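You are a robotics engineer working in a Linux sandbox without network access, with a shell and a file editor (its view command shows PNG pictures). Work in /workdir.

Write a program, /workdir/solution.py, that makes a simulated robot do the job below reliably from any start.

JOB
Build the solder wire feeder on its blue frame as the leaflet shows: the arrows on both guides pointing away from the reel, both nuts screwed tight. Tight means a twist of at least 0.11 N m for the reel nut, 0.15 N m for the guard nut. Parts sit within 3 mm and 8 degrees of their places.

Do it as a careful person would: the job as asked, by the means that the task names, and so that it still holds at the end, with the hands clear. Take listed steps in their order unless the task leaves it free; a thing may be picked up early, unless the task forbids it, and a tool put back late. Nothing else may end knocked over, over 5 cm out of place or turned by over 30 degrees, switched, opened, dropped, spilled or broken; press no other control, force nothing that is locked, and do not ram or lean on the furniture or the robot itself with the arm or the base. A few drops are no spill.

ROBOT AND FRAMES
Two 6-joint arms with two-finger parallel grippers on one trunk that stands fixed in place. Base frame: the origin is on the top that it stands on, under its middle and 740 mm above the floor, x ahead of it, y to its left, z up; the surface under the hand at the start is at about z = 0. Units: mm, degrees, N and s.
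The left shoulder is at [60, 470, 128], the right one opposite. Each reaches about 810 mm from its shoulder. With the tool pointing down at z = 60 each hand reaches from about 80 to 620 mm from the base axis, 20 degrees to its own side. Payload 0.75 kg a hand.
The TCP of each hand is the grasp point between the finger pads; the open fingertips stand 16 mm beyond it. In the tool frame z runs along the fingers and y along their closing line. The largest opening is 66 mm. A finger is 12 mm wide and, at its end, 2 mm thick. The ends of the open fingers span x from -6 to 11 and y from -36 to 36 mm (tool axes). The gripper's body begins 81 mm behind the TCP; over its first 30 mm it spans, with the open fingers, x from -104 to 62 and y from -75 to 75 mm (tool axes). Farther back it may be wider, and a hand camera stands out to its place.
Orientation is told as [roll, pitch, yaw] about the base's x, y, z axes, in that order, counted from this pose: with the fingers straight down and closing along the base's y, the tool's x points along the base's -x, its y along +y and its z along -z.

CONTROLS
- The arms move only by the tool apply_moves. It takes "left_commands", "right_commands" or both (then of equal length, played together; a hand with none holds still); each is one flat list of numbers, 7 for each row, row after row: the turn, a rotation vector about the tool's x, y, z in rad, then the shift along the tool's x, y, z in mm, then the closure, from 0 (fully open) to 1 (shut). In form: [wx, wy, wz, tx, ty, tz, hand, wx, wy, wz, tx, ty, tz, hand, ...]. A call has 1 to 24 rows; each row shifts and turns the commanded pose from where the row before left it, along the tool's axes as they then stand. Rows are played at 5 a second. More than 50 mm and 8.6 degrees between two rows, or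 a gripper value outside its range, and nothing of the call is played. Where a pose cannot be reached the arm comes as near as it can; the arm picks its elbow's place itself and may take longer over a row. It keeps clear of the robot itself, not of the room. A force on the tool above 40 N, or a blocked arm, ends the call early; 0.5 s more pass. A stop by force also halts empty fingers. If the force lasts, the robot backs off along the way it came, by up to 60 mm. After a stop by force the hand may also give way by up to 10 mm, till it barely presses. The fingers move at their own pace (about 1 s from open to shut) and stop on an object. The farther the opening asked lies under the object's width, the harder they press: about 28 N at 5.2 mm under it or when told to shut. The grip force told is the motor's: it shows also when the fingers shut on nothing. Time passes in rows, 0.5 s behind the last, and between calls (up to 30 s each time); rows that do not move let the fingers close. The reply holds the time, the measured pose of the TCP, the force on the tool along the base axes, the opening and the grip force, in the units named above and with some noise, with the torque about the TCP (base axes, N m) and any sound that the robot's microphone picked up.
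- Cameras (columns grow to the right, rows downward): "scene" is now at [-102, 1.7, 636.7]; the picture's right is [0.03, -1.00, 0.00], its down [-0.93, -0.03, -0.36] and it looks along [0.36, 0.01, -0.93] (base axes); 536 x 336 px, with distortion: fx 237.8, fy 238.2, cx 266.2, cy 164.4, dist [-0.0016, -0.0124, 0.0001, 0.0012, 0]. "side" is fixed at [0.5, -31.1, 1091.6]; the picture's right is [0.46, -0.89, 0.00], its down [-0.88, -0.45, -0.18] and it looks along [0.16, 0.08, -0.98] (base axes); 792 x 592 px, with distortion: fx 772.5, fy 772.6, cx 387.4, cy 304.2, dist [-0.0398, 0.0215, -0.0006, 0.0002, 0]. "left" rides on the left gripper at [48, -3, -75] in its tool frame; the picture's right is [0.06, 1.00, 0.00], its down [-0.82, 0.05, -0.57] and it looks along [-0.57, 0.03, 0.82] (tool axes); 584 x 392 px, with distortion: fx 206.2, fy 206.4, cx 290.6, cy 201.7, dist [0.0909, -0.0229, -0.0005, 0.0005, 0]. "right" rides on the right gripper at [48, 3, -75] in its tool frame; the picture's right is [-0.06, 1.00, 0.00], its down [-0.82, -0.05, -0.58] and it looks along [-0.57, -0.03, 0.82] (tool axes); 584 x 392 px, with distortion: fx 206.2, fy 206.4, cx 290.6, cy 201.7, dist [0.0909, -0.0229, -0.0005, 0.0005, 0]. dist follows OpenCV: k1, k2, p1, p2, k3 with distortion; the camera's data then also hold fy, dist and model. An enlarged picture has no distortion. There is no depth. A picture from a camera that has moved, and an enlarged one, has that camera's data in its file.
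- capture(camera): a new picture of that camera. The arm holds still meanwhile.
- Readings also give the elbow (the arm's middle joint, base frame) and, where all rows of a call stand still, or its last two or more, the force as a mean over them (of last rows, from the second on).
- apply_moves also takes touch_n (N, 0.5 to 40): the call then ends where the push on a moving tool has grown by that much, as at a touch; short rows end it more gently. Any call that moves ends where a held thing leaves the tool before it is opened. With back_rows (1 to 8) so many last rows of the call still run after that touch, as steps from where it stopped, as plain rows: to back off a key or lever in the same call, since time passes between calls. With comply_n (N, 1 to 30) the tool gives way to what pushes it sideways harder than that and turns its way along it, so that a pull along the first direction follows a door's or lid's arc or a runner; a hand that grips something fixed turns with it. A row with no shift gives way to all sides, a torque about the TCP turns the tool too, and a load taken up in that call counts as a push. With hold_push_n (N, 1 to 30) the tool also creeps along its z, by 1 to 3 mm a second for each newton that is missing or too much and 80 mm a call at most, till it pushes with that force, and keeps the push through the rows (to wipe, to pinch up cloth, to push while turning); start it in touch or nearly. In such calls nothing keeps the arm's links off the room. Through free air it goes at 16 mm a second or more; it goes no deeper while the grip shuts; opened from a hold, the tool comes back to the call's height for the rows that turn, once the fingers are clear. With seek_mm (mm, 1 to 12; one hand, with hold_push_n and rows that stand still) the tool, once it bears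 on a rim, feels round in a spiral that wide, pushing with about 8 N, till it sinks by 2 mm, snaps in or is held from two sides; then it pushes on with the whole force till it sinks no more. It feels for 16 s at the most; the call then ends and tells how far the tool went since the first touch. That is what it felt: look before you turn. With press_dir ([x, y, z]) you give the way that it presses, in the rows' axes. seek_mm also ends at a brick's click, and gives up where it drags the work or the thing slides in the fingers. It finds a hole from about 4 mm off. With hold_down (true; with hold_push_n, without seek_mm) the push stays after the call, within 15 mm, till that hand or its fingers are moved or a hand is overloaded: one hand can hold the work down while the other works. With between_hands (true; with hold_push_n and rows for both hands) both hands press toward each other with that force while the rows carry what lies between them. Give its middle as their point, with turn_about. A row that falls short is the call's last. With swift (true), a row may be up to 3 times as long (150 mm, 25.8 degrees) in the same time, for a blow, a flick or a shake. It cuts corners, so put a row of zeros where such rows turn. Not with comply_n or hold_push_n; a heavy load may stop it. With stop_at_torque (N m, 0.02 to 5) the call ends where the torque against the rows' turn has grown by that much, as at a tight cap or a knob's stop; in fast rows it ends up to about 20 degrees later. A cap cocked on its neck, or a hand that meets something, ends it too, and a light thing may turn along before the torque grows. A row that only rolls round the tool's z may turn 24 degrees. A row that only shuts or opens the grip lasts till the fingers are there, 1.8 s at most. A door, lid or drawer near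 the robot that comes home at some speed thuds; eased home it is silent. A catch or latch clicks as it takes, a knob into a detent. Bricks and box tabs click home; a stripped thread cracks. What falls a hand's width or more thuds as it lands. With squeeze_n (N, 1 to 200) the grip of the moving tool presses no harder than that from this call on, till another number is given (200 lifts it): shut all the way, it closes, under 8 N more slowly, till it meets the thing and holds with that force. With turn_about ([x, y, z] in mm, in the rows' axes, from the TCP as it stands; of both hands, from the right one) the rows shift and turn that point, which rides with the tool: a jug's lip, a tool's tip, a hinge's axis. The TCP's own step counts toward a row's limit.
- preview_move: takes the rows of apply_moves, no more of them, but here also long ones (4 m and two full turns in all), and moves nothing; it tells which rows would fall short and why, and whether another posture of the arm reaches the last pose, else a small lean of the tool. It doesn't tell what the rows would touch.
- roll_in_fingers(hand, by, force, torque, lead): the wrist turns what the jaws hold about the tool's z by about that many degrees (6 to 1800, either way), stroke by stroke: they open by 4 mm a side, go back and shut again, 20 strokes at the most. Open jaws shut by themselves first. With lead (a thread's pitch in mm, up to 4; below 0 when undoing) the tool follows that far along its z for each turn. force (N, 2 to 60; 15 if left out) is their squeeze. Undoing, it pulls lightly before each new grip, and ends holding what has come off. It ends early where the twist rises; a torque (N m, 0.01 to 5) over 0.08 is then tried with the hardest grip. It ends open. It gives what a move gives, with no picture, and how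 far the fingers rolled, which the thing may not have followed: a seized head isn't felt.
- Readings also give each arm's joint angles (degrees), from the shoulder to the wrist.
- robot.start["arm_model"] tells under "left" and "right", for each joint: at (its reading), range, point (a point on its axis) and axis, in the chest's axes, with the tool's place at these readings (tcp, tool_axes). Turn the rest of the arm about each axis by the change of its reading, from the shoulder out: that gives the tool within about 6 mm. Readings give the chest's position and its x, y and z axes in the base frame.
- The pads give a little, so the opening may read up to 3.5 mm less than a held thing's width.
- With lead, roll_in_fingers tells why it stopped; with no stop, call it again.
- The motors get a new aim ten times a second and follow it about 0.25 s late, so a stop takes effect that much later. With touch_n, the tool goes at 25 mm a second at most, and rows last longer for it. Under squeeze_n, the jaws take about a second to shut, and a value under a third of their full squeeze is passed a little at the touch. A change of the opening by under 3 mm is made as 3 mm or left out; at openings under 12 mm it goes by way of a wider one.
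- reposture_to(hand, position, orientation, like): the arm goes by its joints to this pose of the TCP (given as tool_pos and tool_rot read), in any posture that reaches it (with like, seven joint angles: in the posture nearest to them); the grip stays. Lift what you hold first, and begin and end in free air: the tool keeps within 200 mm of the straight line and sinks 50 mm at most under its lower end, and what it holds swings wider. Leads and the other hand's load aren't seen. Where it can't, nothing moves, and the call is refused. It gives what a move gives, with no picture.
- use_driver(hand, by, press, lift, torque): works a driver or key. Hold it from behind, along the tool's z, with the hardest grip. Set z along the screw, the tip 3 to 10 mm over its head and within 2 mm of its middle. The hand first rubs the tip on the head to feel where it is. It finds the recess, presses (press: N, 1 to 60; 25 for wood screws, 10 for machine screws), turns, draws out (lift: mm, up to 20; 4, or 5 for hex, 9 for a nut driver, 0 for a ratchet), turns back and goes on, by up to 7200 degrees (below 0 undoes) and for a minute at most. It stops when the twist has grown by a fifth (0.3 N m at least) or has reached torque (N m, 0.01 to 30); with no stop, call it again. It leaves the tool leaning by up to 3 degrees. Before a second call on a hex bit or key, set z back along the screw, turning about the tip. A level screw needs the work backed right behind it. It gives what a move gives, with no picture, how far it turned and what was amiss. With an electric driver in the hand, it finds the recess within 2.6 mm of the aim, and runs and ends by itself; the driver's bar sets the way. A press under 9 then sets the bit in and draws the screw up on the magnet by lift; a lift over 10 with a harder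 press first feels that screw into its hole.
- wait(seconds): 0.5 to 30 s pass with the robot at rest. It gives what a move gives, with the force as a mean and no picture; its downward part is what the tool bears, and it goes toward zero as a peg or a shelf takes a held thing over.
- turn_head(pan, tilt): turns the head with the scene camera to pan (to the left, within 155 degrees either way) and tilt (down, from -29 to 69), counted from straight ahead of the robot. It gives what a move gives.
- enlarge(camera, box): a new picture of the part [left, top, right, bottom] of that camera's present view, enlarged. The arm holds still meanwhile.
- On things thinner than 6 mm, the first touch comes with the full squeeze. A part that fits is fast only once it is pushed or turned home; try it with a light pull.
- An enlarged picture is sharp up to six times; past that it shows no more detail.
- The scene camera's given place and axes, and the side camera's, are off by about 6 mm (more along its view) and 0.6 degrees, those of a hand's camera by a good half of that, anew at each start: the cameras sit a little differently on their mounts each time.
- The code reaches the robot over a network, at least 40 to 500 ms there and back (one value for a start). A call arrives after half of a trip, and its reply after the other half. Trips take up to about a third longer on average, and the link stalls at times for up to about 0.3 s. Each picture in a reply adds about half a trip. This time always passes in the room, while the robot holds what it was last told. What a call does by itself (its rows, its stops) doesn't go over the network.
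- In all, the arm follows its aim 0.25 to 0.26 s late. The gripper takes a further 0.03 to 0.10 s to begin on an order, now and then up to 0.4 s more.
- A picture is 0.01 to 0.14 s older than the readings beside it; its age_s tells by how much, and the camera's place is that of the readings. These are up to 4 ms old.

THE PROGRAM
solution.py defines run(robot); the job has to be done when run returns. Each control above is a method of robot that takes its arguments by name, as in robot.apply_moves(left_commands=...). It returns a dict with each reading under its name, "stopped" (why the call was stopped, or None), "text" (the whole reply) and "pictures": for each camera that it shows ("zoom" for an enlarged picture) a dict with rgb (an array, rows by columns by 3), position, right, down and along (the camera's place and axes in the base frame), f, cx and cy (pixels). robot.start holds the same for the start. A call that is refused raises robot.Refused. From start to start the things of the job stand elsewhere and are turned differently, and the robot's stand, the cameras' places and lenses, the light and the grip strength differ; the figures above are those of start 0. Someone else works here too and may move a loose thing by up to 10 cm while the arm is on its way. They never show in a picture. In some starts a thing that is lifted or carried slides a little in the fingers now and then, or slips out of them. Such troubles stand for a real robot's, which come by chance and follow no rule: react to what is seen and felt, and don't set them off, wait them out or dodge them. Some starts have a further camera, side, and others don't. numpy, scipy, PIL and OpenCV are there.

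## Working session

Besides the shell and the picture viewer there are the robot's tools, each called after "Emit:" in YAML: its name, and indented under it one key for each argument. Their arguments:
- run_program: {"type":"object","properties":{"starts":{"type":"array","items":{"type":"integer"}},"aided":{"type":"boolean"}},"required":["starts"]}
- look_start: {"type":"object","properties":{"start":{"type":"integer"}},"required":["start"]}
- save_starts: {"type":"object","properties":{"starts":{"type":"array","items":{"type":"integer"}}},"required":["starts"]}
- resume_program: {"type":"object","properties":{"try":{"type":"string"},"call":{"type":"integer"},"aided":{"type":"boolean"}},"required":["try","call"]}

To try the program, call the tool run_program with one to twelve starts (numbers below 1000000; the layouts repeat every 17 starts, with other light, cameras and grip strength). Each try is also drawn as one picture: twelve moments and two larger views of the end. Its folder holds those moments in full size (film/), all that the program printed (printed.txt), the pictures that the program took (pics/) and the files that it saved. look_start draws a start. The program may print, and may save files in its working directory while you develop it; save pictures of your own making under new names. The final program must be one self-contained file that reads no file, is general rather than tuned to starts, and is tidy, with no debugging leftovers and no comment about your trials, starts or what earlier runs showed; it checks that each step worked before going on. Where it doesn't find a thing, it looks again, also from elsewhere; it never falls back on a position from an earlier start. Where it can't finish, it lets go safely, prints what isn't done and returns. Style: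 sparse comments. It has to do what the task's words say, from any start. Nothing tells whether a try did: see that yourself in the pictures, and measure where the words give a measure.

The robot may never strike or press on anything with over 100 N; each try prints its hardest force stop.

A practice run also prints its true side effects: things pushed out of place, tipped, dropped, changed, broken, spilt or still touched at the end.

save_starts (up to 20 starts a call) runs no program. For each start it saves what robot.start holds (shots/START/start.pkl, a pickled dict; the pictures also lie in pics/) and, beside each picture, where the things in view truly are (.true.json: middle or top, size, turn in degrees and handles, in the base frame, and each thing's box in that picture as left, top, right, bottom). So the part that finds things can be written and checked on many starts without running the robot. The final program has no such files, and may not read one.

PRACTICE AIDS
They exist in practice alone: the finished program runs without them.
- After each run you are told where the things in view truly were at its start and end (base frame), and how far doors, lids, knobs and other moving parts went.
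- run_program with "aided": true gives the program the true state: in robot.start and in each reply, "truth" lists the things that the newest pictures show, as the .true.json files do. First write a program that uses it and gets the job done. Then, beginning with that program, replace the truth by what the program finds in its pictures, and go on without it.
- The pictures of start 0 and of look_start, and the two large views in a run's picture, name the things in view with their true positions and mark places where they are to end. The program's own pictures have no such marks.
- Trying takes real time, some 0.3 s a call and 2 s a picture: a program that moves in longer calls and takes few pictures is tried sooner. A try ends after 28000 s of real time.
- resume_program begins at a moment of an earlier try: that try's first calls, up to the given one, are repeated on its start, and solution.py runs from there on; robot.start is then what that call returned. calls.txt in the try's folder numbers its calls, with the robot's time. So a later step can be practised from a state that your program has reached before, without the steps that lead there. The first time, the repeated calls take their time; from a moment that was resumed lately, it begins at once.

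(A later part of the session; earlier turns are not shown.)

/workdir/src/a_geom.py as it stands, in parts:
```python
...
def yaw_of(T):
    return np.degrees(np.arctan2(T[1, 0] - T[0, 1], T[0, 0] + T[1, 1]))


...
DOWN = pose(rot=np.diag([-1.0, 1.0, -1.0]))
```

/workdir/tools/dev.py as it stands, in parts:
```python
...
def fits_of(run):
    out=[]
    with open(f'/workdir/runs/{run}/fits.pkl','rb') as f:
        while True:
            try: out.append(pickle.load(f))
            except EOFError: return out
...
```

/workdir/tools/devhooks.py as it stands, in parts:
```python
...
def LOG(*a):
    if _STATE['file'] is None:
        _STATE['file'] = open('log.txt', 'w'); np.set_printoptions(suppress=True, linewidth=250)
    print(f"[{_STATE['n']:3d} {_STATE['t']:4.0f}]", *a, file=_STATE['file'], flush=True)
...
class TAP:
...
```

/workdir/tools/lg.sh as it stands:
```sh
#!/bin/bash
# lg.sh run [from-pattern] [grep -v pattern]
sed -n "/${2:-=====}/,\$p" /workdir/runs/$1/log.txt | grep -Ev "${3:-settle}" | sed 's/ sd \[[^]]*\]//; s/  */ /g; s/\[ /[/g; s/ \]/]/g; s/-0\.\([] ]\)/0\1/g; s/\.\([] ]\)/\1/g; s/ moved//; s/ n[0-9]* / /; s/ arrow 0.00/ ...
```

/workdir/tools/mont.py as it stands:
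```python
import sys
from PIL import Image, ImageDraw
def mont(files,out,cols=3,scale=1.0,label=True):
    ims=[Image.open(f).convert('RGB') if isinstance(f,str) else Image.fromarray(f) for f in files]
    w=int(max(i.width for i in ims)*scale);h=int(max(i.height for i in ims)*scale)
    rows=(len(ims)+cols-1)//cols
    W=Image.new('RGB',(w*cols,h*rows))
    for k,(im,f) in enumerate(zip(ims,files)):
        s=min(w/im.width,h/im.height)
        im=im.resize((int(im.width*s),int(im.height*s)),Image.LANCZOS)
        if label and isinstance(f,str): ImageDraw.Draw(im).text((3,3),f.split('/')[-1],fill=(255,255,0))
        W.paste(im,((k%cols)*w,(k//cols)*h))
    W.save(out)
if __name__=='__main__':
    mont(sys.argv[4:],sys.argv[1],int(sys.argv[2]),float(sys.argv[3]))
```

View /tmp/m.png

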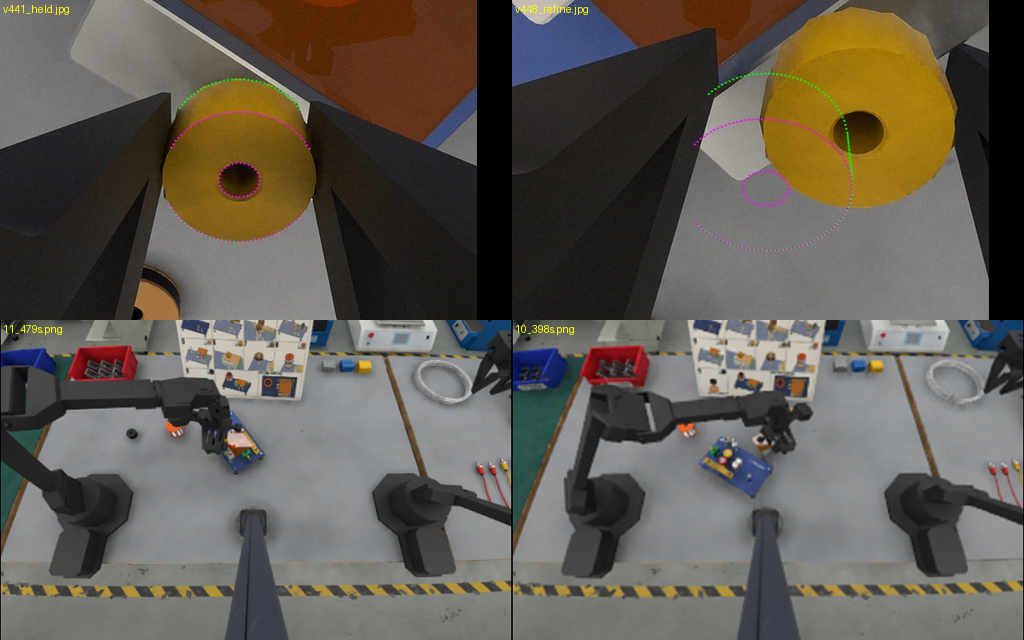

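```bash
cd /workdir && ls -t exp | head -8; cat exp/$(ls -t exp | head -1); cat tools/build.py; ls runs | tail -20
```

```text
screw2.py
screw1.py
reach.py
e8.py
e7.py
mount6.pkl
mount4.pkl
parts1.pkl

def run(robot):
    robot = TAP(robot)
    H = "right"
    def state(r, tag):
        LOG(tag, "q6", r[H + "_joint angles"][6], "F", r[H + "_contact_force"], "Tz", r[H + "_torque"][2], "gap", r[H + "_finger_gap"], (r["stopped"] or "")[:90], [l for l in r["text"].split("\n") if not l.startswith(("left", "right", "chest", "head", "time"))])
        return r[H + "_joint angles"][6]
    def truth():
        r = robot.capture(camera=H)
        LOG("   ", [(t["name"][-5:], t["centre"], t["yaw"], t["tilt"]) for t in r["truth"] if t["name"] in ("guard nut", "feeder frame", "roller guard")])
    def roll(deg, g, step=23.5, **k):
        n = int(abs(deg) / step) + 1
        return robot.apply_moves(**{H + "_commands": [0, 0, np.radians(deg / n), 0, 0, 0, g] * n}, **k)
    state(roll(110, 1.0), "fwd"); truth()
    for k in range(22):
        state(roll(8, 1.0, 3), "step")
        if k % 2: truth()
    state(roll(0, 0.45), "open"); truth()
import sys,glob
s=''.join(open(f).read() for f in sorted(glob.glob('/workdir/src/*.py')))
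if 'final' in sys.argv: s=''.join(l for l in s.splitlines(True) if not l.rstrip().endswith('# dev'))
else: s+=open('/workdir/tools/devhooks.py').read()+''.join(open(f).read() for f in sys.argv[1:])
compile(s,'solution.py','exec'); open('/workdir/solution.py','w').write(s); print(len(s.splitlines()),'lines')
007_start21
007_start22
007_start23
007_start24
007_start25
007_start26
008_start18
009_start11
009_start14
009_start2
010_start2
011_start11
011_start14
012_start11
012_start14
013_start14
014_start14
015_start14
015_start2
015_start5
```

```bash
cd /workdir && cat > exp/screw3.py <<'E'

def run(robot):
    robot = TAP(robot)
    H = "left"
    def state(r, tag):
        LOG(tag, "q6", r[H + "_joint angles"][6], "p", r[H + "_tool_pos"], "F", r[H + "_contact_force"], "T", r[H + "_torque"], "gap", r[H + "_finger_gap"], (r["stopped"] or "")[:90], [l for l in r["text"].split("\n") if not l.startswith(("left", "right", "chest", "head", "time"))])
        return r[H + "_joint angles"][6]
    def truth():
        r = robot.capture(camera=H)
        LOG("   ", [(t["name"][-5:], t["centre"], t["yaw"], t["tilt"]) for t in r["truth"] if t["name"] in ("guard nut", "feeder frame", "roller guard")])
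    def roll(deg, g, step=23.5, **k):
        n = int(abs(deg) / step) + 1
        return robot.apply_moves(**{H + "_commands": [0, 0, np.radians(deg / n), 0, 0, 0, g] * n}, **k)
    truth()
    for k in range(5):
        state(roll(20, 1.0), "fwd"); truth()
    for k in range(3):
        state(roll(-30, 1.0), "back"); truth()
    state(robot.apply_moves(left_commands=[0,0,0,0,0,-4,1.0]), "up"); truth()
    for k in range(4):
        state(roll(30, 1.0), "fwd"); truth()
E
python3 tools/build.py exp/screw3.py
```

```text
1536 lines
```

Emit:
resume_program:
  try: "015_start5"
  call: 442
  aided: true

```text
start 5: the program ran to its end; ended at 484 s after 27 calls; force stops 0; side effects: wf guard nut is still touched; picture: runs/016_start5/film.png
truly, at the start (base frame, mm): feeder frame middle [181.0, 89.0, 46.0], turned 57.0 degrees; cork brake disc middle [365.0, 52.0, 6.0], turned -67.0 degrees; wire reel middle [326.0, 262.0, 18.0], turned 31.0 degrees; pinch lever middle [128.0, 334.0, 13.0], turned 172.0 degrees; drive roller middle [285.0, -227.0, 8.0], turned 145.0 degrees; pinch roller middle [313.0, -76.0, 8.0], turned -6.0 degrees; inlet guide middle [325.0, 160.0, 14.0], turned -65.0 degrees; outlet guide middle [422.0, -241.0, 14.0], turned 12.0 degrees; roller guard middle [181.0, -194.0, 7.0], turned 118.0 degrees; reel nut middle [307.0, 409.0, 10.0], turned 88.0 degrees; guard nut middle [397.0, -103.0, 10.0], turned 36.0 degrees; leaflet middle [563.0, 29.0, 133.0], turned -93.0 degrees; terminal block middle [619.0, -298.0, 13.0], turned -95.0 degrees
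truly, at the end (base frame, mm): feeder frame middle [181.0, 89.0, 46.0], turned 58.0 degrees; cork brake disc middle [365.0, 52.0, 6.0], turned -67.0 degrees; wire reel middle [326.0, 262.0, 18.0], turned 31.0 degrees; pinch lever middle [176.0, 137.0, 45.0], turned 57.0 degrees; drive roller middle [209.0, 112.0, 50.0], turned 178.0 degrees; pinch roller middle [186.0, 126.0, 50.0], turned -9.0 degrees; inlet guide middle [177.0, 86.0, 46.0], turned 58.0 degrees; outlet guide middle [222.0, 157.0, 46.0], turned 58.0 degrees; roller guard middle [211.0, 115.0, 68.0], turned 58.0 degrees; reel nut middle [307.0, 409.0, 10.0], turned 88.0 degrees; guard nut middle [237.0, 94.0, 91.0], turned -26.0 degrees; leaflet middle [563.0, 29.0, 133.0], turned -93.0 degrees
```

```bash
cd /workdir && cut -c1-260 runs/016_start5/log.txt | sed "s/\.0\b//g; s/, /,/g"
```

```text
[  1    0]     [('frame',[181,89,46],58,0),('guard',[211,115,68],58,2),('d nut',[237,94,91],107,0)]
[  2  471] fwd q6 42.7 p [239,96.2,101.8] F [-1.9,5.2,19.1] T [0.23,0.16,0.09] gap 24.2  []
[  3  471]     [('frame',[181,89,46],58,0),('guard',[211,115,68],58,2),('d nut',[237,94,91],87,0)]
[  4  472] fwd q6 22.7 p [239,96.2,101.7] F [-0.8,5,17.2] T [0.13,0.17,0.06] gap 24.2  []
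[  5  472]     [('frame',[181,89,46],58,0),('guard',[211,115,68],58,2),('d nut',[237,94,91],67,0)]
[  6  473] fwd q6 2.9 p [239.1,96.3,101.5] F [-1.5,5.9,19] T [0.16,0.22,0.11] gap 24.2  []
[  7  473]     [('frame',[181,89,46],58,0),('guard',[211,115,68],58,2),('d nut',[237,94,91],46,0)]
[  8  474] fwd q6 -17.1 p [239,96.2,101.3] F [-2.4,5.9,17.3] T [0.1,0.19,0.09] gap 24.2  []
[  9  474]     [('frame',[181,89,46],58,0),('guard',[211,115,68],58,2),('d nut',[237,94,91],26,0)]
[ 10  475] fwd q6 -36.9 p [239,96.2,101.2] F [-0.9,5.5,17.4] T [0.15,0.31,0.1] gap 24.2  []
[ 11  475]     [('frame',[181,89,46],58,0),('guard',[211,115,68],58,2),('d nut',[237,94,91],6,0)]
[ 12  476] back q6 -8.5 p [239,96.1,101.1] F [-2.1,6.3,16.5] T [0.03,-0.03,-0.07] gap 24.2  []
[ 13  476]     [('frame',[181,89,46],58,0),('guard',[211,115,68],58,2),('d nut',[237,94,91],34,0)]
[ 14  477] back q6 21.5 p [238.9,96.1,101.1] F [-1.5,5.5,16.4] T [0.22,-0.04,-0.09] gap 24.2  []
[ 15  477]     [('frame',[181,89,46],58,0),('guard',[211,115,68],58,2),('d nut',[237,94,91],64,0)]
[ 16  478] back q6 51.7 p [238.9,96,101] F [-2.1,5.6,16.5] T [0.18,-0.11,-0.04] gap 24.2  []
[ 17  478]     [('frame',[181,89,46],58,0),('guard',[211,115,68],58,2),('d nut',[237,94,91],94,0)]
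[ 18  479] up q6 51.9 p [238.9,96,101] F [-0.4,5.7,10.7] T [-0.12,-0.09,-0.1] gap 24.1  []
[ 19  479]     [('frame',[181,89,46],58,0),('guard',[211,115,68],58,2),('d nut',[237,94,91],94,0)]
[ 20  481] fwd q6 22.8 p [238.9,96,100.9] F [0.3,3.2,11.7] T [-0.11,0.14,0.12] gap 24.1  []
[ 21  481]     [('frame',[181,89,46],58,0),('guard',[211,115,68],58,2),('d nut',[237,94,91],65,0)]
[ 22  482] fwd q6 -7.1 p [238.9,96,100.7] F [0,3.9,9.8] T [-0.18,0.21,0.05] gap 24.1  []
[ 23  482]     [('frame',[181,89,46],58,0),('guard',[211,115,68],58,2),('d nut',[237,94,91],35,0)]
[ 24  483] fwd q6 -37 p [238.9,96,100.6] F [-0.7,1.6,8.3] T [-0.02,0.2,0.07] gap 24.2  []
[ 25  483]     [('frame',[181,89,46],58,0),('guard',[211,115,68],58,2),('d nut',[237,94,91],5,0)]
[ 26  484] fwd q6 -67.1 p [238.9,96,100.4] F [-0.7,3.1,8.9] T [0.02,0.15,0.09] gap 24.2  []
[ 27  484]     [('frame',[181,89,46],58,0),('guard',[211,115,68],58,2),('d nut',[237,94,91],-25,0)]
```

```bash
cd /workdir && python3 - <<'E'
exec(open('tools/dev.py').read())
F=fits_of('015_start5')
for r in F[-4:]: print(r['n'],r['tag'],r['tool'][:3,3],yaw_of(r['tool']@DOWN),r['gap'],r['T'][0][:3,3])
E
```

```text
439 held [237.58  91.64 103.99] -2.510180170854565 24.2 [239.12  92.03  81.36]
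441 held [237.46  91.63 103.89] -2.151432109016459 24.2 [239.06  91.77  81.53]
442 frame [237.5   91.61 103.91] -2.165067798427278 24.2 [182.48  87.23  32.23]
448 refine [225.58  87.44  89.47] 83.3437169025468 39.7 [236.1   91.84  79.28]
```

```bash
cd /workdir && grep -rhoE "stopped in row[^\]]{100,400}" runs/*/log.txt runs/*/printed.txt 2>/dev/null | cut -c1-400 | sort | uniq | head -4; W=140 tools/lg.sh 015_start14 '===' 'xxx' | tail -12; W=140 tools/lg.sh 015_start2 'pinch roller' 'xxx' | tail; ls runs/015_start14/*.jpg | tail -3; ls runs/015_start2/*.jpg | tail -3
```

```text
[54 76] ===== pinch lever
[56 76] plan left g2 cost 14.7 q6 [106, 0] 
[58 79] spot [(1.02, array([7., -3., -4]))]
[59 81] settle 1 [1.4 4.1 -2.1 -0.2 -0.2 0] F [-1.1 -0.2 1.8] z 75.5
[60 82] settle 2 [0.2 -0.3 1.1 -0.2 0.1 0.1] F [-1.3 2.6 -0.7] z 72.3
[61 82] refine 0.03 [-2.5 3.3 2.2 0 0 0.4] z -1.4
[111 130] frame 0.62/0.54 [0.4 -0.1 0.1 0 0.1 0.1]
[111 130] check pinch lever 0.60 [0.4 -0.3 -1.6 -1.3 -0.6 0]
[111 130] ===== pinch roller
[113 130] plan left g0 cost 16.1 q6 [55, -23] 
[115 134] spot [(0.98, array([-1., 0., 0]))]
[116 135] settle 1 [-0.7 -1.2 -1.1 -0.3 0.3 0] F [-0.4 -0.9 1.5] z 68.0
[117 135] refine 0.40 [-5.2 4.1 -2.7 -0.3 0 0] z -2.8
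[118 137] settle 1 [-0.3 1.6 4.9 -0.3 0 -0.3] F [1.9 -7.8 -0.8] z 31.2
[119 138] settle 2 [-1.5 0.1 0.2 -0.1 -0.1 -0.4] F [-0.2 0.8 -2.9] z 35.9
[120 138] refine 0.00 [0.4 -0.8 0.1 0 0 0] z -2.7
runs/015_start14/v054_frame.jpg
runs/015_start14/v058_spot.jpg
runs/015_start14/v061_refine.jpg
runs/015_start2/v115_spot.jpg
runs/015_start2/v117_refine.jpg
runs/015_start2/v120_refine.jpg
```

```bash
cd /workdir && python3 tools/mont.py /tmp/m.png 3 0.6 runs/015_start14/v058_spot.jpg runs/015_start14/v061_refine.jpg runs/015_start2/v115_spot.jpg runs/015_start2/v117_refine.jpg runs/015_start2/v120_refine.jpg; grep -rhoE "the commanded pose now.{0,200}" runs/*/log.txt runs/*/printed.txt 2>/dev/null | awk '{print length($0), $0}' | sort -rn | head -2
```

```text
25 the commanded pose now li
25 the commanded pose now li
```

View /tmp/m.png

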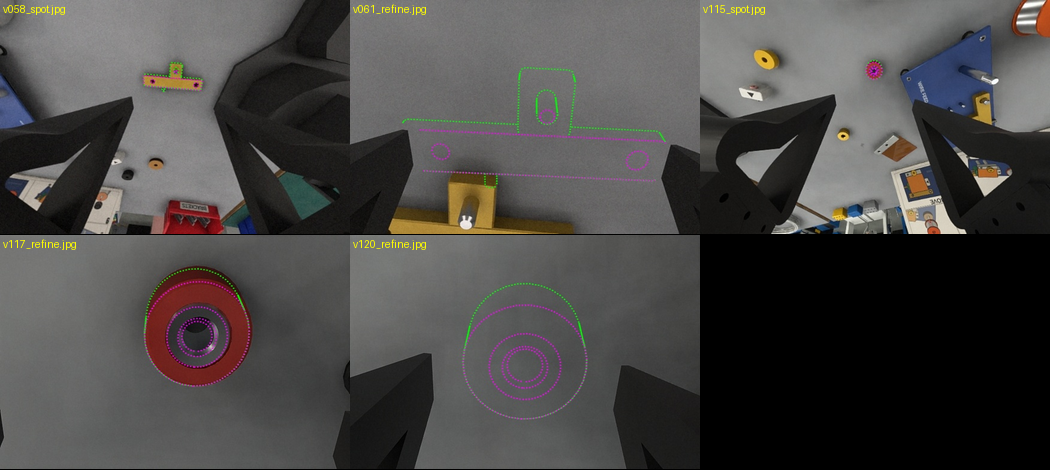

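```bash
cd /workdir && cut -c1-150 runs/014_start14/log.txt | sed "s/\.0\b//g; s/, /,/g; s/  */ /g" | head -44; cat runs/015_start5/printed.txt | head; ls -la --time-style=full-iso runs/015_start5/pics | sed -n '4p;$p'; ls -la --time-style=full-iso runs/015_start5/ | awk '{print $7,$9}' | sort | sed -n '2,3p;$p'
```

```text
[ 1 320] fwd q6 -40.1 F [-1,-1.8,-0.6] Tz 0.06 gap 24.4 []
[ 2 320] [('frame',[180,-35,46],-170,0),('guard',[140,-31,69],-170,1),('d nut',[138,3,86],-103,0)]
[ 3 322] step q6 -32.1 F [1.3,0.8,0.2] Tz 0.12 gap 24.4 []
[ 4 323] step q6 -23.9 F [-0.6,1.5,0] Tz 0.1 gap 24.4 []
[ 5 323] [('frame',[180,-35,46],-170,0),('guard',[140,-31,69],-170,1),('d nut',[138,3,86],-119,0)]
[ 6 324] step q6 -16 F [-0.5,1,-0.5] Tz 0.12 gap 24.4 []
[ 7 326] step q6 -7.6 F [-0.1,1,0.2] Tz 0.08 gap 24.4 []
[ 8 326] [('frame',[180,-35,46],-170,0),('guard',[140,-31,69],-170,0),('d nut',[138,3,86],-136,0)]
[ 9 327] step q6 0 F [-0.5,-1.2,0.9] Tz 0.07 gap 24.4 []
[ 10 328] step q6 8.2 F [-0.6,1.7,0.2] Tz 0.04 gap 24.4 []
[ 11 328] [('frame',[180,-35,46],-170,0),('guard',[140,-31,69],-170,0),('d nut',[138,3,86],-152,0)]
[ 12 329] step q6 16.3 F [-0.5,1.9,0] Tz 0.12 gap 24.4 []
[ 13 331] step q6 24 F [-0.2,3,0.2] Tz 0.18 gap 24.4 []
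[ 14 331] [('frame',[180,-35,46],-170,0),('guard',[140,-31,69],-170,0),('d nut',[138,3,86],-168,0)]
[ 15 332] step q6 31.6 F [1.1,-2.1,0.7] Tz 0.22 gap 24.4 []
[ 16 333] step q6 39.5 F [0,0.5,-0.2] Tz 0.25 gap 24.4 []
[ 17 333] [('frame',[180,-35,46],-170,0),('guard',[140,-31,69],-170,0),('d nut',[138,3,85],177,0)]
[ 18 334] step q6 47.5 F [0.2,-2.4,1] Tz 0.37 gap 24.4 []
[ 19 336] step q6 55.6 F [-0.1,-2.3,0] Tz 0.33 gap 24.8 []
[ 20 336] [('frame',[180,-36,46],-170,0),('guard',[140,-31,69],-170,0),('d nut',[138,3,85],166,0)]
[ 21 337] step q6 64 F [0,3.3,0.7] Tz 0.18 gap 24.9 []
[ 22 338] step q6 72.1 F [0,0.8,0.8] Tz 0.13 gap 24.4 []
[ 23 338] [('frame',[180,-36,46],-170,0),('guard',[140,-31,69],-170,0),('d nut',[138,3,85],166,0)]
[ 24 340] step q6 79.9 F [-0.5,0.5,-0.5] Tz 0.33 gap 24.3 []
[ 25 341] step q6 87.8 F [-0.8,1.9,0.6] Tz 0.34 gap 24.8 []
[ 26 341] [('frame',[180,-36,46],-170,0),('guard',[140,-31,69],-170,0),('d nut',[138,3,85],165,0)]
[ 27 342] step q6 96.2 F [-1.3,3.5,-0.2] Tz 0.15 gap 24.4 []
[ 28 343] step q6 104 F [-0.4,2.9,-0.9] Tz 0.19 gap 24 []
[ 29 343] [('frame',[180,-36,46],-170,0),('guard',[140,-31,69],-170,0),('d nut',[139,3,86],164,0)]
[ 30 345] step q6 112.1 F [-1.4,5.3,-0.5] Tz 0.17 gap 23.6 []
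[ 31 346] step q6 120.5 F [-1.6,6.1,-0.6] Tz 0.05 gap 22.1 []
[ 32 346] [('frame',[180,-38,46],-169,0),('guard',[141,-33,69],-169,0),('d nut',[139,0,86],164,0)]
[ 33 347] step q6 128.2 F [-1.5,1.7,0.2] Tz 0.25 gap 21.1 []
[ 34 349] step q6 136.1 F [1.3,0.6,0.6] Tz 0.07 gap 0 stopped in row 3 (right hand): the held thing left the tool; the commanded pose is now the 
[ 35 349] [('frame',[183,-46,46],-169,0),('guard',[143,-42,69],-169,0),('d nut',[141,-8,85],165,0)]
[ 36 351] open q6 136.1 F [0.3,0.6,-0.5] Tz 0 gap 36 []
[ 37 351] [('frame',[183,-46,46],-169,0),('guard',[143,-42,69],-169,0),('d nut',[141,-8,85],165,0)]
Not done: the guard nut is not where it was
-rw-r--r-- 1 agent agent    274 1970-01-01 00:00:00.000000000 +0000 000_left.json
-rw-r--r-- 1 agent agent 318164 1970-01-01 00:00:00.000000000 +0000 488_zoom.png
00:00:00.000000000 calls.txt
00:00:00.000000000 film.png
06:49:53.526860435 ..
```

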